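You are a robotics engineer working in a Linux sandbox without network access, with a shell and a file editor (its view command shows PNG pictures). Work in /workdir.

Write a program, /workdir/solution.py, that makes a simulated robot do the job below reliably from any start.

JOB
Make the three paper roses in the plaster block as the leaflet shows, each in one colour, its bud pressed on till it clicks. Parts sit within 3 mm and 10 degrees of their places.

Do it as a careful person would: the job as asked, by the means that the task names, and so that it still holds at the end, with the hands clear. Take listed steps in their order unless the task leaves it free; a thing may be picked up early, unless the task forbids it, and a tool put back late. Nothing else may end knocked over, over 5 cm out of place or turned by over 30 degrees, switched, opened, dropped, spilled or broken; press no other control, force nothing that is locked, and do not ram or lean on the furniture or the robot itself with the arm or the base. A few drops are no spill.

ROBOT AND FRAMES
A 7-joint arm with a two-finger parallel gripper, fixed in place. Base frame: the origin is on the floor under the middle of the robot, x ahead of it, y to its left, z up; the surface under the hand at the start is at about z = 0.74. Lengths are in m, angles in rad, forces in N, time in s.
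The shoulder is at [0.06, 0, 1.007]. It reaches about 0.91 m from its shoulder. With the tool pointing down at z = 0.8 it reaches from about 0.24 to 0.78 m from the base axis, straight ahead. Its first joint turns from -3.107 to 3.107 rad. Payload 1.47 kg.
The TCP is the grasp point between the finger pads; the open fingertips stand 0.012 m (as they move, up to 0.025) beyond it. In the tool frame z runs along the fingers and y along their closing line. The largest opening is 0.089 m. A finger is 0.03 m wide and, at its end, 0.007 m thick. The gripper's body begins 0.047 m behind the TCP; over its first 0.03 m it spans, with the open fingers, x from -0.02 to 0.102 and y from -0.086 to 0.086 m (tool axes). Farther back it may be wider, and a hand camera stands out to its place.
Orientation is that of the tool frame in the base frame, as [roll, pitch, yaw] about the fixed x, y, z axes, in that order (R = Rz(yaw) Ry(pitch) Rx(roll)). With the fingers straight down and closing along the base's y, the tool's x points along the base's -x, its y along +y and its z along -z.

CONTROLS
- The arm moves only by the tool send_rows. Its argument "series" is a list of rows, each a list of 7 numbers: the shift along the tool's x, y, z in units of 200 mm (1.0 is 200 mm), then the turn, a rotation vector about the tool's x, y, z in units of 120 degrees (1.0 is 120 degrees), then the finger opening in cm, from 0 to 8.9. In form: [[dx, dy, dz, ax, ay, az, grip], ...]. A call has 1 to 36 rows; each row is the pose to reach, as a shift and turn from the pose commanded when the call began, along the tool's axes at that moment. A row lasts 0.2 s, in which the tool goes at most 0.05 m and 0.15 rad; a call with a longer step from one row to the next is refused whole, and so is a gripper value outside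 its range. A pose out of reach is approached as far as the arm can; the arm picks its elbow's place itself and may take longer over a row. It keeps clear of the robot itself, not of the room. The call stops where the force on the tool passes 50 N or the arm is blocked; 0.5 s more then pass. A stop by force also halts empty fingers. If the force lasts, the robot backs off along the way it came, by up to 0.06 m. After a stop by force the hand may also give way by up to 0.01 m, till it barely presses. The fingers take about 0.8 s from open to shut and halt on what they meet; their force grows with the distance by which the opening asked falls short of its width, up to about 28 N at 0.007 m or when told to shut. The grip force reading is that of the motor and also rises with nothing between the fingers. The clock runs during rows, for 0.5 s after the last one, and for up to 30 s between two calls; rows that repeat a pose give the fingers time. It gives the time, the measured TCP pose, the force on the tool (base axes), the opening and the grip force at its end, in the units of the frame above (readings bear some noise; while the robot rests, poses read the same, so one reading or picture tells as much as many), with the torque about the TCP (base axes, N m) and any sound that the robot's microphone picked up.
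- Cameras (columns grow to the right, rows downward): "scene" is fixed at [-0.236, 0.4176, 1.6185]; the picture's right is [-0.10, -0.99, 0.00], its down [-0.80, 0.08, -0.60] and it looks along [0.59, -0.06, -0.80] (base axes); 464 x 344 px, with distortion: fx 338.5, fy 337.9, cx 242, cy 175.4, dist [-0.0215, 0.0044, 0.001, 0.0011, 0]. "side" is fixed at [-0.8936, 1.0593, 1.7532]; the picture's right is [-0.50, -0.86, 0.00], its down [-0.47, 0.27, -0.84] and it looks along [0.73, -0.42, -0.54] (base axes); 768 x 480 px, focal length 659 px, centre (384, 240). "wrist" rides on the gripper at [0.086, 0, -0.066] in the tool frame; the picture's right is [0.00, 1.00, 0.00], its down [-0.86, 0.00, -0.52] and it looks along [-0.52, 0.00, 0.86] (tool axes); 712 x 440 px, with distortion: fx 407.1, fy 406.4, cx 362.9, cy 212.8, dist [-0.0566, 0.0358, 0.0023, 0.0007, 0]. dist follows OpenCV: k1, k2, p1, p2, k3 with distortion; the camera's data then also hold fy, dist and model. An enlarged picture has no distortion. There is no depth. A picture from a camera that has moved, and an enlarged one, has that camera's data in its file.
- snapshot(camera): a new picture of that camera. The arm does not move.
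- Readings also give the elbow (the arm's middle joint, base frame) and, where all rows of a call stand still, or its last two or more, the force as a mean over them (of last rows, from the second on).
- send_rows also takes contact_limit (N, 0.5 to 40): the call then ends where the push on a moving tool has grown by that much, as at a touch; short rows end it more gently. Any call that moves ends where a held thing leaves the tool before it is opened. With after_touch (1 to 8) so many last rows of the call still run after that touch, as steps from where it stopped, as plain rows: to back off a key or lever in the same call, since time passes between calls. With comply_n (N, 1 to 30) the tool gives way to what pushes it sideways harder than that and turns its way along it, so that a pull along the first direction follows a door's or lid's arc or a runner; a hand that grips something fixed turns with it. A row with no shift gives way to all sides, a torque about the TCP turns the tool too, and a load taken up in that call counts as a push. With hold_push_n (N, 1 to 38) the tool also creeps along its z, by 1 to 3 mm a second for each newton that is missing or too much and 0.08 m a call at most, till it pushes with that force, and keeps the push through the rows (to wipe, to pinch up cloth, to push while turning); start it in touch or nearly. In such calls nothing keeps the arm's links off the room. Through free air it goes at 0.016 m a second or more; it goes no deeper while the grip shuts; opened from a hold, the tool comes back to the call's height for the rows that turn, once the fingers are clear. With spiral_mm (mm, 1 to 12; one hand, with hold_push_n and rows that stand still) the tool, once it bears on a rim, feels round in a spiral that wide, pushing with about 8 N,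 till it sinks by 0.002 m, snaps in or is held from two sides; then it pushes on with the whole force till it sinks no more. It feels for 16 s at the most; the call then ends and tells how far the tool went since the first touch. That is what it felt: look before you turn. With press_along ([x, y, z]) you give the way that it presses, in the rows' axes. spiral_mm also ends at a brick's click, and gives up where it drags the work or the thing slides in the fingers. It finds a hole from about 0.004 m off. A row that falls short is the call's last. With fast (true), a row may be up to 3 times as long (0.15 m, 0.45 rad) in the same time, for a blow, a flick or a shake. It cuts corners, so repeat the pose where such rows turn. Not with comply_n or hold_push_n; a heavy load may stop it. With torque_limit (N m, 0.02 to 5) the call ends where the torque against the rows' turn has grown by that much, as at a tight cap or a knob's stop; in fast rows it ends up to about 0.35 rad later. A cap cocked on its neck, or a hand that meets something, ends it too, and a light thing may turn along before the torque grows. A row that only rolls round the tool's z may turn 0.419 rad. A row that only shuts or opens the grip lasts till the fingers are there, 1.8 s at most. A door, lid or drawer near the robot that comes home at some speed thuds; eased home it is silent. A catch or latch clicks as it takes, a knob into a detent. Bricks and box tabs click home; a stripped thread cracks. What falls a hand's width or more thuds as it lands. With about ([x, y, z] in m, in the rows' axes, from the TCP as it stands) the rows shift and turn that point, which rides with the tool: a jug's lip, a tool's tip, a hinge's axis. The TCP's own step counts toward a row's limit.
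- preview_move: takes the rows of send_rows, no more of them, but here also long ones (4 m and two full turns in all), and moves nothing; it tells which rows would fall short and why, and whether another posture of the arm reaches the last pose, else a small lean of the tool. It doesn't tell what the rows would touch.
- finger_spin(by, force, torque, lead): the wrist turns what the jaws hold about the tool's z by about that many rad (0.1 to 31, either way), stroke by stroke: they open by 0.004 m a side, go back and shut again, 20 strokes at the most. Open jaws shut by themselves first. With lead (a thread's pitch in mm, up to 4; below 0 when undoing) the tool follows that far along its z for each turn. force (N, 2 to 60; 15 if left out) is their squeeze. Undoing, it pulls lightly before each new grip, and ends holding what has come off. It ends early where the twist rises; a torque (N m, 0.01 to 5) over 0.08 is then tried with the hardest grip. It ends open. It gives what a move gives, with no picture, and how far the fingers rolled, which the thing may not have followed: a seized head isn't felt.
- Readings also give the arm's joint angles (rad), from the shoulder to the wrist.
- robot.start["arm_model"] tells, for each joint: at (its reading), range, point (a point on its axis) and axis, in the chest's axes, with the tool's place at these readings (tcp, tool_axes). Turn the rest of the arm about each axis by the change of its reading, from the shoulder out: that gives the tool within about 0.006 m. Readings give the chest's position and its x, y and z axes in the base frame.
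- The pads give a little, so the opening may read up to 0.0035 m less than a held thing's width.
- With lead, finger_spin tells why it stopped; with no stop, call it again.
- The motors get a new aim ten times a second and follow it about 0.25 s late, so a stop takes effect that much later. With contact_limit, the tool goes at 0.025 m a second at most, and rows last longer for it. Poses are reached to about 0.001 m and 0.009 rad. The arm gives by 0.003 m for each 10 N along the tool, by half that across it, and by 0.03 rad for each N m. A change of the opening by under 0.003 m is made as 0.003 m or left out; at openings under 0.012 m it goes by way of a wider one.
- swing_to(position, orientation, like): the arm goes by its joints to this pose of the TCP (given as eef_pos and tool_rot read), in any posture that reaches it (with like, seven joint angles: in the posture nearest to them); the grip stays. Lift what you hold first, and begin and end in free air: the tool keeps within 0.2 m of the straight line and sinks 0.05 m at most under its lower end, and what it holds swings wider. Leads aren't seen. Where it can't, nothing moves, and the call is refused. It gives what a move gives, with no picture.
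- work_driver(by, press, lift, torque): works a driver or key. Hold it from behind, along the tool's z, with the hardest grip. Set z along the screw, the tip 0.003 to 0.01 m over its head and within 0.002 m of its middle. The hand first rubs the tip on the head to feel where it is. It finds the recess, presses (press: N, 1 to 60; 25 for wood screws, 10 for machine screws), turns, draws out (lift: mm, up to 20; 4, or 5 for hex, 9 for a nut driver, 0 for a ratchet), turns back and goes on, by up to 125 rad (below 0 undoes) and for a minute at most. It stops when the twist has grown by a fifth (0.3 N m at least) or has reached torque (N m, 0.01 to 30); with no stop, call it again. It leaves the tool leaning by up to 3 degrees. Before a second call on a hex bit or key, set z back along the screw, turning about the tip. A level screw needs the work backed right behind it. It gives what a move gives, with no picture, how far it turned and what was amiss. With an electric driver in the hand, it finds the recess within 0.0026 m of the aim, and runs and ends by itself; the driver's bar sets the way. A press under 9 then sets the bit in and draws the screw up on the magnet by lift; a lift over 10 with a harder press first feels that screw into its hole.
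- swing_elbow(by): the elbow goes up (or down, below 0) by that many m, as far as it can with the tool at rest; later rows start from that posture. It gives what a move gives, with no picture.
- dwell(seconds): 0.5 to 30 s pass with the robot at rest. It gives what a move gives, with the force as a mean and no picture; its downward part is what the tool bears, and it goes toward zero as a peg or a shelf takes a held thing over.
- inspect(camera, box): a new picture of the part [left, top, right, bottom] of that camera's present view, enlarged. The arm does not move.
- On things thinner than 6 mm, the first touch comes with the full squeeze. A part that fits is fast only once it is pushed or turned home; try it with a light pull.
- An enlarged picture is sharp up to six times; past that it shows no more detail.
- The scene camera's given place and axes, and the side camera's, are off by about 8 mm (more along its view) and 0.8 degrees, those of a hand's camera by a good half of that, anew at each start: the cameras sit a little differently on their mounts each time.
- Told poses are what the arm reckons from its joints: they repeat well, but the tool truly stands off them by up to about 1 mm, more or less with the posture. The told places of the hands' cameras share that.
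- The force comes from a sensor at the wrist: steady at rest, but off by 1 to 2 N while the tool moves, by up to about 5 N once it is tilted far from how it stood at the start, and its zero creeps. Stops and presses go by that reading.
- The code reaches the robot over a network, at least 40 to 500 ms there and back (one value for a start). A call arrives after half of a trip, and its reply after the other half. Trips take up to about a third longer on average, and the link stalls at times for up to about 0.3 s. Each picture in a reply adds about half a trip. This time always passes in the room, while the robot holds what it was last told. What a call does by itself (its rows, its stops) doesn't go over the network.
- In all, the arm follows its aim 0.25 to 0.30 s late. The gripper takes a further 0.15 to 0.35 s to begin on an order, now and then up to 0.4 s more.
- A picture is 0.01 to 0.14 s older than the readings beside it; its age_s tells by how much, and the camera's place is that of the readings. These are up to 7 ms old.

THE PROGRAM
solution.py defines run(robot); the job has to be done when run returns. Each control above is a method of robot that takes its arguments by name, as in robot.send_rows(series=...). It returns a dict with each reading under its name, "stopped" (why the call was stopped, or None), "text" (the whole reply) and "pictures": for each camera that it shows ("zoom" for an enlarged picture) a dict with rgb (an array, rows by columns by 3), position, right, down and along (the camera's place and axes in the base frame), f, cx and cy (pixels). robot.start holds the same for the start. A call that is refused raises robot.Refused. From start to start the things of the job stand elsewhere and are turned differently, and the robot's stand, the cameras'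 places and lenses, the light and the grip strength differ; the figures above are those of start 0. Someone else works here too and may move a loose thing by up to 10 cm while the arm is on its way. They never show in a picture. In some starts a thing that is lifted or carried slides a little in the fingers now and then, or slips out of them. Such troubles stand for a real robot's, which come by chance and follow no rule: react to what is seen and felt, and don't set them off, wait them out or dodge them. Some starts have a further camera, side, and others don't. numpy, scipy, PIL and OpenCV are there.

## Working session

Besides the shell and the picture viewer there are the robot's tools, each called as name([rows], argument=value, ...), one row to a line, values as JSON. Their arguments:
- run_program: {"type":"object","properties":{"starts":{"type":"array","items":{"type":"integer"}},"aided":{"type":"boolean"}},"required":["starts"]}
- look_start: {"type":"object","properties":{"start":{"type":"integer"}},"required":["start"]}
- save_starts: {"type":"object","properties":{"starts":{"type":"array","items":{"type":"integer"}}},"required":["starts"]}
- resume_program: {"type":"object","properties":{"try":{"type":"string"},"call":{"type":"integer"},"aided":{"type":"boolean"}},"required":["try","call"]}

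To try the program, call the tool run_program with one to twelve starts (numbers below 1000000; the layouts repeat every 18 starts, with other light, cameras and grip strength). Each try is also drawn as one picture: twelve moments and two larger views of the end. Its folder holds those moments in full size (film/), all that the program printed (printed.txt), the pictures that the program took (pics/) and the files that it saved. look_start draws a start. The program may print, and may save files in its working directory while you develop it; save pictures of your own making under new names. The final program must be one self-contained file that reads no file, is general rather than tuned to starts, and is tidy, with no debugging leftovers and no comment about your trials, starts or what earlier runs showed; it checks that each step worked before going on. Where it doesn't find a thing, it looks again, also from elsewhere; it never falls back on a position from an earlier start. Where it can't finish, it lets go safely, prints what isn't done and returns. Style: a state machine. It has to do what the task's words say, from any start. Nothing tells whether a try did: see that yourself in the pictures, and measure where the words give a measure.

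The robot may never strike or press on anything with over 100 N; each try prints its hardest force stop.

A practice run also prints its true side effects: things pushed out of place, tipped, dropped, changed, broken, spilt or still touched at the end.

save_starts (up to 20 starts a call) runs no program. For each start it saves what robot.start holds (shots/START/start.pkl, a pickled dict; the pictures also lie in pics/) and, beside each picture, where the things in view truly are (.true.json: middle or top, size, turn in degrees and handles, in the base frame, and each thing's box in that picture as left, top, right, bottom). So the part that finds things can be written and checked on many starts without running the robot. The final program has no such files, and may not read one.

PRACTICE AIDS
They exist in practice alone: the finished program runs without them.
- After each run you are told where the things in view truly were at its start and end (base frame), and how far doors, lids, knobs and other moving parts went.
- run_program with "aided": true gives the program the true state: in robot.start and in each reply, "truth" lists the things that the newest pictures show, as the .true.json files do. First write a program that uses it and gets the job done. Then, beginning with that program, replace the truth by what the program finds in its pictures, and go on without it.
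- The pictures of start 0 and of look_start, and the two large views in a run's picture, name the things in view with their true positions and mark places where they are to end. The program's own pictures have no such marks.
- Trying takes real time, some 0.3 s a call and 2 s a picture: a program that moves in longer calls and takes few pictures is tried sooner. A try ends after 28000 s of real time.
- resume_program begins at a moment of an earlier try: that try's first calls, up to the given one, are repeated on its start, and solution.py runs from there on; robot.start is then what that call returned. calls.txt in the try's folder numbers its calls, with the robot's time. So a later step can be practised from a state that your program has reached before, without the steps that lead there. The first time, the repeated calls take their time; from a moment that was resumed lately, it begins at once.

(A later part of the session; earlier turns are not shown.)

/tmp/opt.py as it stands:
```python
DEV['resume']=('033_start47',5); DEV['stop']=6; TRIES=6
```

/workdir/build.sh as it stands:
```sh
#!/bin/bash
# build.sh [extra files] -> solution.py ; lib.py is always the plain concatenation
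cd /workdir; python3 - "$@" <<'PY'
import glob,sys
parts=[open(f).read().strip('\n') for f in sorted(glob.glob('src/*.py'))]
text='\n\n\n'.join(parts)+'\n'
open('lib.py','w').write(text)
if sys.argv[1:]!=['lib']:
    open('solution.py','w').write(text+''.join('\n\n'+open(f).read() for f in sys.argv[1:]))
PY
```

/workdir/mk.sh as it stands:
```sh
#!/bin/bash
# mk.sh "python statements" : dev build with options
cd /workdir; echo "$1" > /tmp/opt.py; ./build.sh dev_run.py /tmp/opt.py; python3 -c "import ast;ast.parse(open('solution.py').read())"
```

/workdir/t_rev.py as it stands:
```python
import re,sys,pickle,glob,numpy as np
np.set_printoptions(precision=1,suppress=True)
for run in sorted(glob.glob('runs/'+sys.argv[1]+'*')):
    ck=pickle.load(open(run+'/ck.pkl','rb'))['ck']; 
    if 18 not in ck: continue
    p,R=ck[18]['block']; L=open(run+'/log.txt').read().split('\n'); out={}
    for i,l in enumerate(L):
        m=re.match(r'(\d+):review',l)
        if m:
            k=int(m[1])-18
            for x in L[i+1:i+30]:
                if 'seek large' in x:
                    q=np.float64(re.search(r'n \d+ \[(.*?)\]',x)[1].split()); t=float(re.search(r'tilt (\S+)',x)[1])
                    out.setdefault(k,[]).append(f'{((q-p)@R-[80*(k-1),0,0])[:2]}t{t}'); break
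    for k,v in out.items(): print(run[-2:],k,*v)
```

```bash
cd /workdir; rm -rf /tmp/src_046; cp -r src /tmp/src_046; ./mk.sh "pass"; awk 'length>120{print FILENAME": "FNR": "length}' src/*.py
```

```text
(no output)
```

run_program(starts=[60,61,62,63,64,65,66,67,68,69,70,71])

```text
start 60: the program ran to its end; ended at 1275 s after 844 calls; force stops 0; side effects: none; picture: runs/046_start60/film.png
truly, at the start (base frame, m): plaster block middle [0.495, -0.037, 0.765], turned 152.0 degrees; rose stem middle [0.548, 0.38, 0.815], turned -92.0 degrees; green calyx middle [0.45, 0.293, 0.763], turned -92.0 degrees; red large petal ring middle [0.604, 0.151, 0.752], turned 63.0 degrees; red medium petal ring middle [0.59, -0.272, 0.756], turned -17.0 degrees; red small petal ring middle [0.41, 0.235, 0.756], turned -18.0 degrees; rose stem middle [0.542, 0.2, 0.815], turned -92.0 degrees; green calyx middle [0.352, 0.206, 0.763], turned -92.0 degrees; cream large petal ring middle [0.545, 0.29, 0.767], turned -92.0 degrees; cream medium petal ring middle [0.366, -0.25, 0.756], turned 172.0 degrees; cream small petal ring middle [0.481, -0.328, 0.756], turned -146.0 degrees; rose stem middle [0.545, -0.191, 0.815], turned -89.0 degrees; green calyx middle [0.548, -0.371, 0.763], turned -89.0 degrees; pink large petal ring middle [0.355, -0.342, 0.755], turned 53.0 degrees; pink medium petal ring middle [0.391, 0.31, 0.756], turned -8.0 degrees; pink small petal ring middle [0.513, -0.443, 0.752], turned -179.0 degrees
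truly, at the end (base frame, m): plaster block middle [0.495, -0.037, 0.765], turned 152.0 degrees; rose stem middle [0.424, 0.001, 0.824], turned -28.0 degrees; green calyx middle [0.424, 0.0, 0.868], turned 92.0 degrees; red large petal ring middle [0.424, 0.0, 0.877], turned -118.0 degrees; red medium petal ring middle [0.424, 0.001, 0.883], turned -148.0 degrees; red small petal ring middle [0.424, 0.0, 0.888], turned -178.0 degrees; rose stem middle [0.566, -0.074, 0.824], turned -28.0 degrees; green calyx middle [0.566, -0.074, 0.868], turned -148.0 degrees; cream large petal ring middle [0.495, -0.036, 0.877], turned -118.0 degrees; cream medium petal ring middle [0.496, -0.037, 0.883], turned 33.0 degrees; cream small petal ring middle [0.496, -0.036, 0.888], turned 123.0 degrees; rose stem middle [0.495, -0.037, 0.824], turned -27.0 degrees; green calyx middle [0.496, -0.036, 0.868], turned -147.0 degrees; pink large petal ring middle [0.566, -0.074, 0.877], turned 2.0 degrees; pink medium petal ring middle [0.566, -0.074, 0.883], turned 92.0 degrees; pink small petal ring middle [0.566, -0.073, 0.888], turned -118.0 degrees
SETBACK 12:grasp small ring call 457: the fingers did not close on the part
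The three roses are made.
END left 0 calls 844 pictures 229 t 1274 real 2122 cpu 68

start 61: the program ran to its end; ended at 1235 s after 827 calls; force stops 0; side effects: none; picture: runs/046_start61/film.png
truly, at the start (base frame, m): plaster block middle [0.365, 0.428, 0.765], turned -157.0 degrees; rose stem middle [0.143, 0.729, 0.815], turned -44.0 degrees; green calyx middle [0.142, 0.598, 0.763], turned -44.0 degrees; red large petal ring middle [0.218, 0.516, 0.758], turned 133.0 degrees; red medium petal ring middle [0.579, 0.166, 0.757], turned -61.0 degrees; red small petal ring middle [0.13, 0.39, 0.752], turned -80.0 degrees; rose stem middle [0.273, 0.604, 0.815], turned -44.0 degrees; green calyx middle [0.141, 0.467, 0.763], turned -44.0 degrees; cream large petal ring middle [0.208, 0.666, 0.767], turned -44.0 degrees; cream medium petal ring middle [0.448, 0.127, 0.756], turned 171.0 degrees; cream small petal ring middle [0.587, 0.369, 0.756], turned 143.0 degrees; rose stem middle [0.595, 0.304, 0.815], turned -41.0 degrees; green calyx middle [0.731, 0.186, 0.763], turned -41.0 degrees; pink large petal ring middle [0.532, 0.232, 0.767], turned -41.0 degrees; pink medium petal ring middle [0.153, 0.807, 0.753], turned 141.0 degrees; pink small petal ring middle [0.646, 0.079, 0.756], turned -33.0 degrees
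truly, at the end (base frame, m): plaster block middle [0.365, 0.428, 0.765], turned -157.0 degrees; rose stem middle [0.366, 0.426, 0.825], turned 23.0 degrees; green calyx middle [0.29, 0.397, 0.868], turned 84.0 degrees; red large petal ring middle [0.291, 0.397, 0.877], turned -127.0 degrees; red medium petal ring middle [0.291, 0.397, 0.883], turned -96.0 degrees; red small petal ring middle [0.29, 0.397, 0.888], turned -66.0 degrees; rose stem middle [0.438, 0.459, 0.824], turned 23.0 degrees; green calyx middle [0.438, 0.46, 0.868], turned -37.0 degrees; cream large petal ring middle [0.366, 0.425, 0.877], turned -7.0 degrees; cream medium petal ring middle [0.367, 0.425, 0.883], turned -98.0 degrees; cream small petal ring middle [0.367, 0.425, 0.888], turned 172.0 degrees; rose stem middle [0.291, 0.397, 0.824], turned 25.0 degrees; green calyx middle [0.365, 0.425, 0.868], turned 83.0 degrees; pink large petal ring middle [0.437, 0.46, 0.877], turned 53.0 degrees; pink medium petal ring middle [0.437, 0.459, 0.883], turned -96.0 degrees; pink small petal ring middle [0.437, 0.459, 0.888], turned -6.0 degrees
The three roses are made.
END left 0 calls 827 pictures 217 t 1235 real 2071 cpu 68

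start 62: the program ran to its end; ended at 1151 s after 727 calls; force stops 0; side effects: none; picture: runs/046_start62/film.png
truly, at the start (base frame, m): plaster block middle [0.491, -0.032, 0.765], turned -7.0 degrees; rose stem middle [0.531, 0.372, 0.815], turned -92.0 degrees; green calyx middle [0.433, 0.285, 0.763], turned -92.0 degrees; red large petal ring middle [0.469, 0.156, 0.755], turned -1.0 degrees; red medium petal ring middle [0.612, -0.467, 0.753], turned 95.0 degrees; red small petal ring middle [0.571, 0.145, 0.756], turned 105.0 degrees; rose stem middle [0.524, 0.192, 0.815], turned -92.0 degrees; green calyx middle [0.335, 0.199, 0.763], turned -92.0 degrees; cream large petal ring middle [0.528, 0.282, 0.767], turned -92.0 degrees; cream medium petal ring middle [0.482, -0.444, 0.756], turned -155.0 degrees; cream small petal ring middle [0.588, -0.306, 0.756], turned 52.0 degrees; rose stem middle [0.539, -0.282, 0.815], turned -87.0 degrees; green calyx middle [0.548, -0.462, 0.763], turned -87.0 degrees; pink large petal ring middle [0.337, -0.345, 0.755], turned 149.0 degrees; pink medium petal ring middle [0.361, 0.295, 0.756], turned 174.0 degrees; pink small petal ring middle [0.347, -0.504, 0.756], turned -21.0 degrees
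truly, at the end (base frame, m): plaster block middle [0.491, -0.032, 0.765], turned -7.0 degrees; rose stem middle [0.412, -0.023, 0.824], turned -6.0 degrees; green calyx middle [0.412, -0.023, 0.868], turned 114.0 degrees; red large petal ring middle [0.411, -0.023, 0.877], turned -97.0 degrees; red medium petal ring middle [0.412, -0.023, 0.883], turned -66.0 degrees; red small petal ring middle [0.412, -0.023, 0.888], turned 26.0 degrees; rose stem middle [0.491, -0.032, 0.824], turned -6.0 degrees; green calyx middle [0.491, -0.032, 0.868], turned 174.0 degrees; cream large petal ring middle [0.491, -0.031, 0.877], turned -37.0 degrees; cream medium petal ring middle [0.491, -0.032, 0.883], turned -6.0 degrees; cream small petal ring middle [0.491, -0.031, 0.888], turned 23.0 degrees; rose stem middle [0.57, -0.042, 0.824], turned -6.0 degrees; green calyx middle [0.57, -0.041, 0.868], turned 54.0 degrees; pink large petal ring middle [0.57, -0.041, 0.877], turned -157.0 degrees; pink medium petal ring middle [0.57, -0.041, 0.883], turned -6.0 degrees; pink small petal ring middle [0.57, -0.041, 0.888], turned 143.0 degrees
The three roses are made.
END left 0 calls 727 pictures 193 t 1150 real 1912 cpu 57

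start 63: the program ran to its end; ended at 1209 s after 728 calls; force stops 0; side effects: none; picture: runs/046_start63/film.png
truly, at the start (base frame, m): plaster block middle [0.465, 0.046, 0.765], turned -71.0 degrees; rose stem middle [0.542, 0.445, 0.815], turned -87.0 degrees; green calyx middle [0.452, 0.35, 0.763], turned -87.0 degrees; red large petal ring middle [0.461, 0.236, 0.756], turned -148.0 degrees; red medium petal ring middle [0.302, -0.246, 0.753], turned -22.0 degrees; red small petal ring middle [0.485, 0.502, 0.751], turned 20.0 degrees; rose stem middle [0.552, 0.265, 0.815], turned -87.0 degrees; green calyx middle [0.362, 0.255, 0.763], turned -87.0 degrees; cream large petal ring middle [0.547, 0.355, 0.767], turned -87.0 degrees; cream medium petal ring middle [0.406, -0.137, 0.756], turned 166.0 degrees; cream small petal ring middle [0.423, -0.262, 0.756], turned 52.0 degrees; rose stem middle [0.562, -0.181, 0.815], turned -96.0 degrees; green calyx middle [0.544, -0.36, 0.763], turned -96.0 degrees; pink large petal ring middle [0.489, -0.153, 0.756], turned -103.0 degrees; pink medium petal ring middle [0.388, 0.496, 0.752], turned -107.0 degrees; pink small petal ring middle [0.42, -0.351, 0.756], turned 140.0 degrees
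truly, at the end (base frame, m): plaster block middle [0.465, 0.046, 0.765], turned -71.0 degrees; rose stem middle [0.491, -0.03, 0.824], turned -71.0 degrees; green calyx middle [0.439, 0.121, 0.868], turned 169.0 degrees; red large petal ring middle [0.439, 0.121, 0.877], turned 78.0 degrees; red medium petal ring middle [0.439, 0.12, 0.883], turned 168.0 degrees; red small petal ring middle [0.44, 0.12, 0.888], turned 137.0 degrees; rose stem middle [0.439, 0.121, 0.824], turned -71.0 degrees; green calyx middle [0.465, 0.046, 0.868], turned 109.0 degrees; cream large petal ring middle [0.464, 0.046, 0.877], turned -42.0 degrees; cream medium petal ring middle [0.465, 0.046, 0.883], turned -71.0 degrees; cream small petal ring middle [0.465, 0.046, 0.888], turned 18.0 degrees; rose stem middle [0.465, 0.046, 0.824], turned -71.0 degrees; green calyx middle [0.492, -0.031, 0.868], turned 169.0 degrees; pink large petal ring middle [0.491, -0.03, 0.877], turned -42.0 degrees; pink medium petal ring middle [0.492, -0.03, 0.883], turned 170.0 degrees; pink small petal ring middle [0.492, -0.03, 0.888], turned 78.0 degrees
The three roses are made.
END left 0 calls 727 pictures 196 t 1208 real 1988 cpu 62

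start 64: the program ran to its end; ended at 1283 s after 698 calls; force stops 0; side effects: none; picture: runs/046_start64/film.png
truly, at the start (base frame, m): plaster block middle [0.526, 0.109, 0.765], turned -111.0 degrees; rose stem middle [0.524, 0.497, 0.815], turned -89.0 degrees; green calyx middle [0.431, 0.405, 0.763], turned -89.0 degrees; red large petal ring middle [0.433, 0.315, 0.767], turned -89.0 degrees; red medium petal ring middle [0.457, -0.137, 0.759], turned 35.0 degrees; red small petal ring middle [0.284, 0.311, 0.756], turned -168.0 degrees; rose stem middle [0.528, 0.317, 0.815], turned -89.0 degrees; green calyx middle [0.338, 0.313, 0.763], turned -89.0 degrees; cream large petal ring middle [0.402, 0.491, 0.756], turned -122.0 degrees; cream medium petal ring middle [0.312, -0.318, 0.756], turned -114.0 degrees; cream small petal ring middle [0.327, -0.106, 0.756], turned -90.0 degrees; rose stem middle [0.564, -0.141, 0.815], turned -99.0 degrees; green calyx middle [0.535, -0.319, 0.763], turned -99.0 degrees; pink large petal ring middle [0.459, -0.239, 0.756], turned -134.0 degrees; pink medium petal ring middle [0.274, 0.39, 0.753], turned 77.0 degrees; pink small petal ring middle [0.386, -0.343, 0.756], turned 40.0 degrees
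truly, at the end (base frame, m): plaster block middle [0.526, 0.109, 0.765], turned -111.0 degrees; rose stem middle [0.525, 0.109, 0.824], turned -111.0 degrees; green calyx middle [0.495, 0.034, 0.868], turned -51.0 degrees; red large petal ring middle [0.554, 0.183, 0.877], turned -22.0 degrees; red medium petal ring middle [0.554, 0.183, 0.883], turned -51.0 degrees; red small petal ring middle [0.554, 0.183, 0.888], turned -81.0 degrees; rose stem middle [0.496, 0.034, 0.824], turned -112.0 degrees; green calyx middle [0.525, 0.11, 0.868], turned -171.0 degrees; cream large petal ring middle [0.525, 0.11, 0.877], turned -21.0 degrees; cream medium petal ring middle [0.525, 0.11, 0.883], turned -51.0 degrees; cream small petal ring middle [0.525, 0.109, 0.888], turned -81.0 degrees; rose stem middle [0.555, 0.183, 0.824], turned -111.0 degrees; green calyx middle [0.555, 0.183, 0.868], turned -51.0 degrees; pink large petal ring middle [0.496, 0.034, 0.877], turned -142.0 degrees; pink medium petal ring middle [0.496, 0.034, 0.883], turned 10.0 degrees; pink small petal ring middle [0.495, 0.034, 0.888], turned -80.0 degrees
The three roses are made.
END left 0 calls 698 pictures 192 t 1282 real 2072 cpu 60

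start 65: the program ran to its end; ended at 945 s after 687 calls; force stops 0; side effects: none; picture: runs/046_start65/film.png
truly, at the start (base frame, m): plaster block middle [0.464, 0.374, 0.765], turned 69.0 degrees; rose stem middle [0.228, 0.694, 0.815], turned -47.0 degrees; green calyx middle [0.22, 0.563, 0.763], turned -47.0 degrees; red large petal ring middle [0.303, 0.513, 0.756], turned 88.0 degrees; red medium petal ring middle [0.607, 0.074, 0.756], turned -39.0 degrees; red small petal ring middle [0.277, 0.698, 0.756], turned 33.0 degrees; rose stem middle [0.351, 0.563, 0.815], turned -47.0 degrees; green calyx middle [0.213, 0.432, 0.763], turned -47.0 degrees; cream large petal ring middle [0.289, 0.628, 0.767], turned -47.0 degrees; cream medium petal ring middle [0.723, 0.032, 0.756], turned 135.0 degrees; cream small petal ring middle [0.468, 0.09, 0.756], turned 9.0 degrees; rose stem middle [0.626, 0.248, 0.815], turned -46.0 degrees; green calyx middle [0.752, 0.118, 0.763], turned -46.0 degrees; pink large petal ring middle [0.512, 0.193, 0.755], turned 11.0 degrees; pink medium petal ring middle [0.061, 0.62, 0.751], turned 124.0 degrees; pink small petal ring middle [0.546, 0.102, 0.756], turned -150.0 degrees
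truly, at the end (base frame, m): plaster block middle [0.464, 0.374, 0.765], turned 69.0 degrees; rose stem middle [0.436, 0.299, 0.824], turned -110.0 degrees; green calyx middle [0.465, 0.374, 0.868], turned -50.0 degrees; red large petal ring middle [0.492, 0.45, 0.877], turned 99.0 degrees; red medium petal ring middle [0.492, 0.449, 0.883], turned -110.0 degrees; red small petal ring middle [0.493, 0.449, 0.888], turned 40.0 degrees; rose stem middle [0.492, 0.449, 0.824], turned -110.0 degrees; green calyx middle [0.492, 0.45, 0.868], turned 10.0 degrees; cream large petal ring middle [0.464, 0.374, 0.877], turned -21.0 degrees; cream medium petal ring middle [0.464, 0.373, 0.883], turned 70.0 degrees; cream small petal ring middle [0.465, 0.374, 0.888], turned 39.0 degrees; rose stem middle [0.465, 0.374, 0.824], turned -110.0 degrees; green calyx middle [0.435, 0.3, 0.868], turned 10.0 degrees; pink large petal ring middle [0.435, 0.3, 0.877], turned -140.0 degrees; pink medium petal ring middle [0.436, 0.299, 0.883], turned 10.0 degrees; pink small petal ring middle [0.436, 0.3, 0.888], turned 160.0 degrees
The three roses are made.
END left 0 calls 687 pictures 191 t 945 real 1675 cpu 59

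start 66: the program ran to its end; ended at 1591 s after 1001 calls; force stops 0; side effects: none; picture: runs/046_start66/film.png
truly, at the start (base frame, m): plaster block middle [0.428, 0.384, 0.765], turned -103.0 degrees; rose stem middle [0.203, 0.68, 0.815], turned -42.0 degrees; green calyx middle [0.206, 0.55, 0.763], turned -42.0 degrees; red large petal ring middle [0.079, 0.583, 0.755], turned -39.0 degrees; red medium petal ring middle [0.707, -0.027, 0.754], turned -137.0 degrees; red small petal ring middle [0.257, 0.692, 0.756], turned -147.0 degrees; rose stem middle [0.336, 0.559, 0.815], turned -42.0 degrees; green calyx middle [0.208, 0.419, 0.763], turned -42.0 degrees; cream large petal ring middle [0.257, 0.596, 0.756], turned 135.0 degrees; cream medium petal ring middle [0.49, 0.133, 0.756], turned 76.0 degrees; cream small petal ring middle [0.637, 0.182, 0.756], turned -124.0 degrees; rose stem middle [0.626, 0.267, 0.815], turned -36.0 degrees; green calyx middle [0.773, 0.162, 0.763], turned -36.0 degrees; pink large petal ring middle [0.672, 0.315, 0.751], turned 153.0 degrees; pink medium petal ring middle [0.157, 0.644, 0.756], turned 172.0 degrees; pink small petal ring middle [0.556, 0.078, 0.756], turned 87.0 degrees
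truly, at the end (base frame, m): plaster block middle [0.428, 0.384, 0.765], turned -103.0 degrees; rose stem middle [0.428, 0.385, 0.824], turned -102.0 degrees; green calyx middle [0.428, 0.385, 0.868], turned -42.0 degrees; red large petal ring middle [0.446, 0.462, 0.877], turned -73.0 degrees; red medium petal ring middle [0.446, 0.462, 0.883], turned 77.0 degrees; red small petal ring middle [0.446, 0.462, 0.888], turned 107.0 degrees; rose stem middle [0.41, 0.306, 0.824], turned -103.0 degrees; green calyx middle [0.41, 0.307, 0.868], turned 17.0 degrees; cream large petal ring middle [0.428, 0.385, 0.877], turned 107.0 degrees; cream medium petal ring middle [0.427, 0.385, 0.883], turned -102.0 degrees; cream small petal ring middle [0.428, 0.385, 0.888], turned -73.0 degrees; rose stem middle [0.446, 0.462, 0.824], turned -102.0 degrees; green calyx middle [0.447, 0.462, 0.868], turned -43.0 degrees; pink large petal ring middle [0.41, 0.306, 0.877], turned -14.0 degrees; pink medium petal ring middle [0.41, 0.307, 0.883], turned 77.0 degrees; pink small petal ring middle [0.41, 0.306, 0.888], turned 107.0 degrees
SETBACK 0:grasp stem call 63: stopped in row 6: the held thing left the tool; the commanded pose is now the measured one
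SETBACK 7:align large ring call 342: the held thing left the tool; the commanded pose is now the measured one
SETBACK 7:grasp large ring call 406: the fingers did not close on the part
SETBACK 13:align small ring call 678: the part has shifted in the fingers
The three roses are made.
END left 0 calls 1001 pictures 292 t 1590 real 2582 cpu 98

start 67: the program ran to its end; ended at 1181 s after 853 calls; force stops 0; side effects: none; picture: runs/046_start67/film.png
truly, at the start (base frame, m): plaster block middle [0.469, 0.003, 0.765], turned -40.0 degrees; rose stem middle [0.569, 0.416, 0.815], turned -100.0 degrees; green calyx middle [0.46, 0.344, 0.763], turned -100.0 degrees; red large petal ring middle [0.47, 0.226, 0.755], turned 55.0 degrees; red medium petal ring middle [0.619, -0.329, 0.754], turned 29.0 degrees; red small petal ring middle [0.389, 0.488, 0.756], turned 127.0 degrees; rose stem middle [0.539, 0.239, 0.815], turned -100.0 degrees; green calyx middle [0.352, 0.271, 0.763], turned -100.0 degrees; cream large petal ring middle [0.554, 0.328, 0.767], turned -100.0 degrees; cream medium petal ring middle [0.526, -0.35, 0.756], turned 110.0 degrees; cream small petal ring middle [0.457, -0.356, 0.756], turned -146.0 degrees; rose stem middle [0.567, -0.252, 0.815], turned -98.0 degrees; green calyx middle [0.544, -0.43, 0.763], turned -98.0 degrees; pink large petal ring middle [0.473, -0.239, 0.767], turned -98.0 degrees; pink medium petal ring middle [0.598, 0.193, 0.751], turned 25.0 degrees; pink small petal ring middle [0.343, -0.292, 0.756], turned 176.0 degrees
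truly, at the end (base frame, m): plaster block middle [0.469, 0.003, 0.765], turned -40.0 degrees; rose stem middle [0.469, 0.003, 0.824], turned -39.0 degrees; green calyx middle [0.531, -0.047, 0.868], turned 140.0 degrees; red large petal ring middle [0.409, 0.05, 0.877], turned -70.0 degrees; red medium petal ring middle [0.409, 0.049, 0.883], turned -160.0 degrees; red small petal ring middle [0.409, 0.049, 0.888], turned 50.0 degrees; rose stem middle [0.531, -0.048, 0.824], turned -40.0 degrees; green calyx middle [0.469, 0.004, 0.868], turned -39.0 degrees; cream large petal ring middle [0.469, 0.003, 0.877], turned 110.0 degrees; cream medium petal ring middle [0.469, 0.003, 0.883], turned -160.0 degrees; cream small petal ring middle [0.469, 0.003, 0.888], turned 109.0 degrees; rose stem middle [0.408, 0.052, 0.824], turned -40.0 degrees; green calyx middle [0.408, 0.05, 0.868], turned 81.0 degrees; pink large petal ring middle [0.531, -0.047, 0.877], turned 170.0 degrees; pink medium petal ring middle [0.531, -0.047, 0.883], turned 22.0 degrees; pink small petal ring middle [0.531, -0.047, 0.888], turned 111.0 degrees
SETBACK 3:grasp calyx call 167: stopped in row 5: the held thing left the tool; the commanded pose is now the measured one
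The three roses are made.
END left 0 calls 853 pictures 228 t 1180 real 1996 cpu 82

start 68: the program ran to its end; ended at 1449 s after 902 calls; force stops 0; side effects: none; picture: runs/046_start68/film.png
truly, at the start (base frame, m): plaster block middle [0.434, -0.057, 0.765], turned 4.0 degrees; rose stem middle [0.513, 0.322, 0.815], turned -104.0 degrees; green calyx middle [0.399, 0.258, 0.763], turned -104.0 degrees; red large petal ring middle [0.403, 0.152, 0.755], turned -17.0 degrees; red medium petal ring middle [0.536, -0.246, 0.756], turned -92.0 degrees; red small petal ring middle [0.373, 0.374, 0.756], turned -141.0 degrees; rose stem middle [0.469, 0.147, 0.815], turned -104.0 degrees; green calyx middle [0.285, 0.193, 0.763], turned -104.0 degrees; cream large petal ring middle [0.491, 0.235, 0.767], turned -104.0 degrees; cream medium petal ring middle [0.294, -0.366, 0.756], turned 105.0 degrees; cream small petal ring middle [0.388, -0.269, 0.756], turned 141.0 degrees; rose stem middle [0.493, -0.25, 0.815], turned -90.0 degrees; green calyx middle [0.493, -0.43, 0.763], turned -90.0 degrees; pink large petal ring middle [0.4, -0.443, 0.756], turned 30.0 degrees; pink medium petal ring middle [0.252, 0.319, 0.753], turned -36.0 degrees; pink small petal ring middle [0.265, -0.44, 0.756], turned -149.0 degrees
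truly, at the end (base frame, m): plaster block middle [0.434, -0.057, 0.765], turned 4.0 degrees; rose stem middle [0.354, -0.063, 0.824], turned -176.0 degrees; green calyx middle [0.434, -0.056, 0.868], turned -175.0 degrees; red large petal ring middle [0.513, -0.05, 0.877], turned -146.0 degrees; red medium petal ring middle [0.514, -0.05, 0.883], turned -55.0 degrees; red small petal ring middle [0.514, -0.05, 0.888], turned 154.0 degrees; rose stem middle [0.514, -0.05, 0.824], turned -176.0 degrees; green calyx middle [0.355, -0.063, 0.868], turned -175.0 degrees; cream large petal ring middle [0.434, -0.056, 0.877], turned -85.0 degrees; cream medium petal ring middle [0.434, -0.057, 0.883], turned 65.0 degrees; cream small petal ring middle [0.434, -0.056, 0.888], turned 94.0 degrees; rose stem middle [0.434, -0.057, 0.824], turned -175.0 degrees; green calyx middle [0.514, -0.05, 0.868], turned -176.0 degrees; pink large petal ring middle [0.355, -0.062, 0.877], turned 34.0 degrees; pink medium petal ring middle [0.355, -0.062, 0.883], turned 65.0 degrees; pink small petal ring middle [0.355, -0.063, 0.888], turned 34.0 degrees
SETBACK 7:align large ring call 302: the held thing left the tool; the commanded pose is now the measured one
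SETBACK 9:grasp medium ring call 488: stopped in row 6: the held thing left the tool; the commanded pose is now the measured one
The three roses are made.
END left 0 calls 902 pictures 255 t 1448 real 2331 cpu 75

start 69: the program ran to its end; ended at 990 s after 733 calls; force stops 0; side effects: none; picture: runs/046_start69/film.png
truly, at the start (base frame, m): plaster block middle [0.354, 0.404, 0.765], turned 172.0 degrees; rose stem middle [0.069, 0.733, 0.815], turned -31.0 degrees; green calyx middle [0.096, 0.605, 0.763], turned -31.0 degrees; red large petal ring middle [0.025, 0.535, 0.756], turned -173.0 degrees; red medium petal ring middle [0.474, 0.118, 0.756], turned 36.0 degrees; red small petal ring middle [-0.027, 0.69, 0.752], turned -164.0 degrees; rose stem middle [0.223, 0.639, 0.815], turned -31.0 degrees; green calyx middle [0.124, 0.477, 0.763], turned -31.0 degrees; cream large petal ring middle [0.146, 0.686, 0.767], turned -31.0 degrees; cream medium petal ring middle [0.595, 0.143, 0.756], turned 35.0 degrees; cream small petal ring middle [0.393, 0.152, 0.756], turned 47.0 degrees; rose stem middle [0.523, 0.306, 0.815], turned -34.0 degrees; green calyx middle [0.673, 0.207, 0.763], turned -34.0 degrees; pink large petal ring middle [0.596, 0.227, 0.755], turned -36.0 degrees; pink medium petal ring middle [-0.075, 0.612, 0.752], turned 132.0 degrees; pink small petal ring middle [0.577, 0.009, 0.756], turned -12.0 degrees
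truly, at the end (base frame, m): plaster block middle [0.354, 0.404, 0.765], turned 172.0 degrees; rose stem middle [0.434, 0.393, 0.824], turned -7.0 degrees; green calyx middle [0.435, 0.392, 0.868], turned -68.0 degrees; red large petal ring middle [0.275, 0.416, 0.877], turned 142.0 degrees; red medium petal ring middle [0.275, 0.416, 0.883], turned 112.0 degrees; red small petal ring middle [0.275, 0.416, 0.888], turned -158.0 degrees; rose stem middle [0.355, 0.403, 0.824], turned -8.0 degrees; green calyx middle [0.356, 0.402, 0.868], turned -67.0 degrees; cream large petal ring middle [0.355, 0.402, 0.877], turned -158.0 degrees; cream medium petal ring middle [0.355, 0.402, 0.883], turned 53.0 degrees; cream small petal ring middle [0.355, 0.403, 0.888], turned -37.0 degrees; rose stem middle [0.275, 0.415, 0.824], turned -8.0 degrees; green calyx middle [0.275, 0.416, 0.868], turned 172.0 degrees; pink large petal ring middle [0.434, 0.393, 0.877], turned 82.0 degrees; pink medium petal ring middle [0.435, 0.392, 0.883], turned -127.0 degrees; pink small petal ring middle [0.435, 0.393, 0.888], turned -38.0 degrees
The three roses are made.
END left 0 calls 733 pictures 196 t 990 real 1734 cpu 57

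start 70: the program ran to its end; ended at 1198 s after 799 calls; force stops 0; side effects: none; picture: runs/046_start70/film.png
truly, at the start (base frame, m): plaster block middle [0.467, 0.263, 0.765], turned 68.0 degrees; rose stem middle [0.206, 0.619, 0.815], turned -41.0 degrees; green calyx middle [0.212, 0.488, 0.763], turned -41.0 degrees; red large petal ring middle [0.335, 0.434, 0.755], turned 138.0 degrees; red medium petal ring middle [0.667, -0.045, 0.756], turned -3.0 degrees; red small petal ring middle [0.218, 0.665, 0.756], turned -131.0 degrees; rose stem middle [0.343, 0.502, 0.815], turned -41.0 degrees; green calyx middle [0.218, 0.358, 0.763], turned -41.0 degrees; cream large petal ring middle [0.274, 0.56, 0.767], turned -41.0 degrees; cream medium petal ring middle [0.579, -0.063, 0.756], turned 118.0 degrees; cream small petal ring middle [0.685, 0.074, 0.756], turned 31.0 degrees; rose stem middle [0.684, 0.186, 0.815], turned -54.0 degrees; green calyx middle [0.79, 0.04, 0.763], turned -54.0 degrees; pink large petal ring middle [0.575, 0.129, 0.755], turned 71.0 degrees; pink medium petal ring middle [0.173, 0.441, 0.756], turned -138.0 degrees; pink small petal ring middle [0.534, -0.013, 0.756], turned -80.0 degrees
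truly, at the end (base frame, m): plaster block middle [0.467, 0.263, 0.765], turned 68.0 degrees; rose stem middle [0.497, 0.337, 0.824], turned -112.0 degrees; green calyx middle [0.497, 0.336, 0.868], turned 68.0 degrees; red large petal ring middle [0.497, 0.336, 0.877], turned 98.0 degrees; red medium petal ring middle [0.497, 0.336, 0.883], turned -52.0 degrees; red small petal ring middle [0.498, 0.336, 0.888], turned 158.0 degrees; rose stem middle [0.438, 0.188, 0.824], turned -111.0 degrees; green calyx middle [0.439, 0.188, 0.868], turned -51.0 degrees; cream large petal ring middle [0.467, 0.263, 0.877], turned -22.0 degrees; cream medium petal ring middle [0.467, 0.263, 0.883], turned 8.0 degrees; cream small petal ring middle [0.467, 0.264, 0.888], turned 38.0 degrees; rose stem middle [0.467, 0.263, 0.824], turned -112.0 degrees; green calyx middle [0.467, 0.263, 0.868], turned 129.0 degrees; pink large petal ring middle [0.438, 0.188, 0.877], turned -142.0 degrees; pink medium petal ring middle [0.438, 0.188, 0.883], turned 129.0 degrees; pink small petal ring middle [0.438, 0.188, 0.888], turned -82.0 degrees
SETBACK 3:insert calyx call 213: the part does not go into its place
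The three roses are made.
END left 0 calls 799 pictures 217 t 1197 real 2051 cpu 66

start 71: the program ran to its end; ended at 1280 s after 889 calls; force stops 0; side effects: none; picture: runs/046_start71/film.png
truly, at the start (base frame, m): plaster block middle [0.497, 0.092, 0.765], turned 32.0 degrees; rose stem middle [0.529, 0.506, 0.815], turned -92.0 degrees; green calyx middle [0.432, 0.419, 0.763], turned -92.0 degrees; red large petal ring middle [0.361, 0.543, 0.755], turned -131.0 degrees; red medium petal ring middle [0.597, -0.252, 0.751], turned 73.0 degrees; red small petal ring middle [0.373, 0.402, 0.756], turned -51.0 degrees; rose stem middle [0.524, 0.326, 0.815], turned -92.0 degrees; green calyx middle [0.335, 0.332, 0.763], turned -92.0 degrees; cream large petal ring middle [0.5, 0.419, 0.756], turned -171.0 degrees; cream medium petal ring middle [0.277, -0.255, 0.753], turned 100.0 degrees; cream small petal ring middle [0.334, -0.008, 0.751], turned 172.0 degrees; rose stem middle [0.532, -0.07, 0.815], turned -91.0 degrees; green calyx middle [0.531, -0.25, 0.763], turned -91.0 degrees; pink large petal ring middle [0.464, -0.082, 0.755], turned -158.0 degrees; pink medium petal ring middle [0.473, 0.538, 0.756], turned 49.0 degrees; pink small petal ring middle [0.322, -0.103, 0.756], turned -103.0 degrees
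truly, at the end (base frame, m): plaster block middle [0.497, 0.092, 0.765], turned 32.0 degrees; rose stem middle [0.497, 0.092, 0.824], turned -148.0 degrees; green calyx middle [0.43, 0.05, 0.868], turned -28.0 degrees; red large petal ring middle [0.565, 0.136, 0.877], turned -58.0 degrees; red medium petal ring middle [0.565, 0.136, 0.883], turned 93.0 degrees; red small petal ring middle [0.565, 0.135, 0.888], turned -178.0 degrees; rose stem middle [0.43, 0.051, 0.824], turned -147.0 degrees; green calyx middle [0.565, 0.135, 0.868], turned -148.0 degrees; cream large petal ring middle [0.498, 0.092, 0.877], turned 2.0 degrees; cream medium petal ring middle [0.498, 0.092, 0.883], turned 32.0 degrees; cream small petal ring middle [0.497, 0.092, 0.888], turned 62.0 degrees; rose stem middle [0.565, 0.135, 0.824], turned -147.0 degrees; green calyx middle [0.498, 0.093, 0.868], turned -88.0 degrees; pink large petal ring middle [0.43, 0.051, 0.877], turned 2.0 degrees; pink medium petal ring middle [0.43, 0.051, 0.883], turned -88.0 degrees; pink small petal ring middle [0.43, 0.051, 0.888], turned -119.0 degrees
SETBACK 8:grasp large ring call 350: the fingers did not close on the part
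The three roses are made.
END left 0 calls 888 pictures 233 t 1280 real 2170 cpu 76
```

```bash
cd /workdir; python3 t_rev.py 046
```

```text
60 0 [ 3.1 -1.6]t1.7 [-0.1  0.6]t0.4
60 1 [-0.   0.7]t0.3
60 2 [ 3.1 -3.2]t1.7 [-0.2  0.2]t0.3
61 0 [-2.5 -3.3]t1.3 [-0.6 -0.6]t0.4
61 1 [-0.1 -3. ]t1.2 [ 0.  -0.5]t0.4
61 2 [ 1.  -1.6]t0.8 [0.2 1.4]t0.2 [-0.2 -1.8]t0.9 [0. 2.]t0.6 [-0.  -2.4]t0.8 [-0.3  1.9]t0.6 [ 1.3 -2.1]t0.7 [-0.9  1.4]t0.7
62 0 [-0.9  2.9]t1.4 [ 0.3 -0.6]t0.1
62 1 [ 0.5 -0.1]t0.5
62 2 [-2.4  2.6]t2.0 [-0.4 -0.4]t0.4
63 0 [-2.5  0.9]t1.2 [ 1.3 -0.7]t0.1
63 1 [ 0.6 -0.8]t0.2
63 2 [-2.7 -1.9]t1.3 [1.2 0.3]t0.3
64 0 [-3.  -3.2]t1.9 [ 0.3 -0. ]t0.2
64 1 [3.6 1.2]t1.2 [-0.6 -1.1]t0.4
64 2 [-2.   1.4]t0.7 [ 0.9 -0.1]t0.5
65 0 [-0.6 -0.5]t0.2
65 1 [-1.  -1.5]t0.4 [0.3 0.9]t0.6
65 2 [-0.1 -0.3]t0.2
66 0 [3.2 3.2]t2.0 [0.  0.3]t0.2
66 1 [3.  2.4]t1.5 [-0.3 -0.4]t0.2
66 2 [-0.1 -3.5]t1.5 [ 0.2 -0.4]t0.5
67 0 [ 3.4 -1.9]t1.8 [0.2 0.6]t0.2
67 1 [2.7 0. ]t0.7 [-0.6  0.7]t0.3
67 2 [ 2.5 -2.3]t1.3 [-0.6  1.1]t0.3
68 0 [ 2.3 -1.1]t1.1 [-0.6  0.1]t0.3
68 1 [-0.3 -0.5]t0.2
68 2 [-1.4 -0.5]t0.2 [-1.3 -0.7]t0.2
69 0 [ 2.8 -2.4]t0.9 [0.5 0.8]t0.4
69 1 [-2.7  1.2]t1.6 [ 1.2 -0.2]t0.5
69 2 [-2.6  2.5]t1.9 [ 0.7 -1.2]t0.3
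70 0 [-2.2 -2.4]t2.0 [0.5 0.8]t0.5
70 1 [-0.   3.8]t1.0 [0.1 0. ]t0.3
70 2 [ 3.3 -1.6]t1.6 [0.8 1.3]t0.2
71 0 [0.3 2.7]t0.9 [-0.5 -1.2]t0.5
71 1 [ 2.9 -0.3]t1.2 [-0.6  0.5]t0.3
71 2 [3.7 3.4]t1.5 [ 3.1 -0. ]t1.5 [ 3.2 -0.3]t1.2 [-1.1  0.1]t0.5
```

```bash
cd /workdir; sed -n '/^18:review/,/^19:review/p' runs/046_start67/log.txt | grep -v "swing\|picture" | cut -c1-170 | head -70
```

```text
18:review None 0 call 805 t 1114 real 1896
   806 send_ 8  p [ 319.7   46.8 1025. ] w 0.0/21 F [-0.5  0.6 -0.6]  
   808 send_ 5  p [ 384.   136.  1025.6] w 0.0/21 F [-0.1  0.8 -0.6]  
   seek large ring #[216, 217] sup 0.87 det 0.00 n 174 [409.02  49.97 868.47] tilt 1.8 spin -9.1 moved [ 1.42 -3.92 -1.2 ] 1.9deg
18:straighten None 0 call 809 t 1118 real 1904
   810 send_ 2  p [ 384.   136.1 1025.6] w 35.9/0 F [ 0.   0.8 -0.9]  
   812 send_ 4  p [407.6  53.  949.9] w 35.9/0 F [-0.4  0.9 -1.1]  
   813 send_ 15 {'contact_limit': 3} p [407.9  53.4 928.1] w 35.9/0 F [ 0.1  0.9 -0.9]  
   814 send_ 2  p [407.9  53.4 928.1] w 16.0/0 F [ 0.   0.8 -0.9]  
   815 send_ 2  p [407.9  53.4 928.1] w 30.0/0 F [ 0.2  0.8 -0.9]  
   816 send_ 5  p [407.4  53.2 976.1] w 30.0/0 F [ 0.1  0.8 -0.8]  
18:review None 0 call 816 t 1131 real 1924
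   820 send_ 5  p [ 319.1   46.9 1026. ] w 30.0/0 F [-0.2  1.3 -0.8]  
   seek large ring #[218, 219] sup 0.85 det 0.00 n 178 [408.19  53.99 868.37] tilt 0.2 spin -9.2 moved [ 0.53  0.33 -1.29] 0.5deg
19:review None 1 call 821 t 1137 real 1932
```

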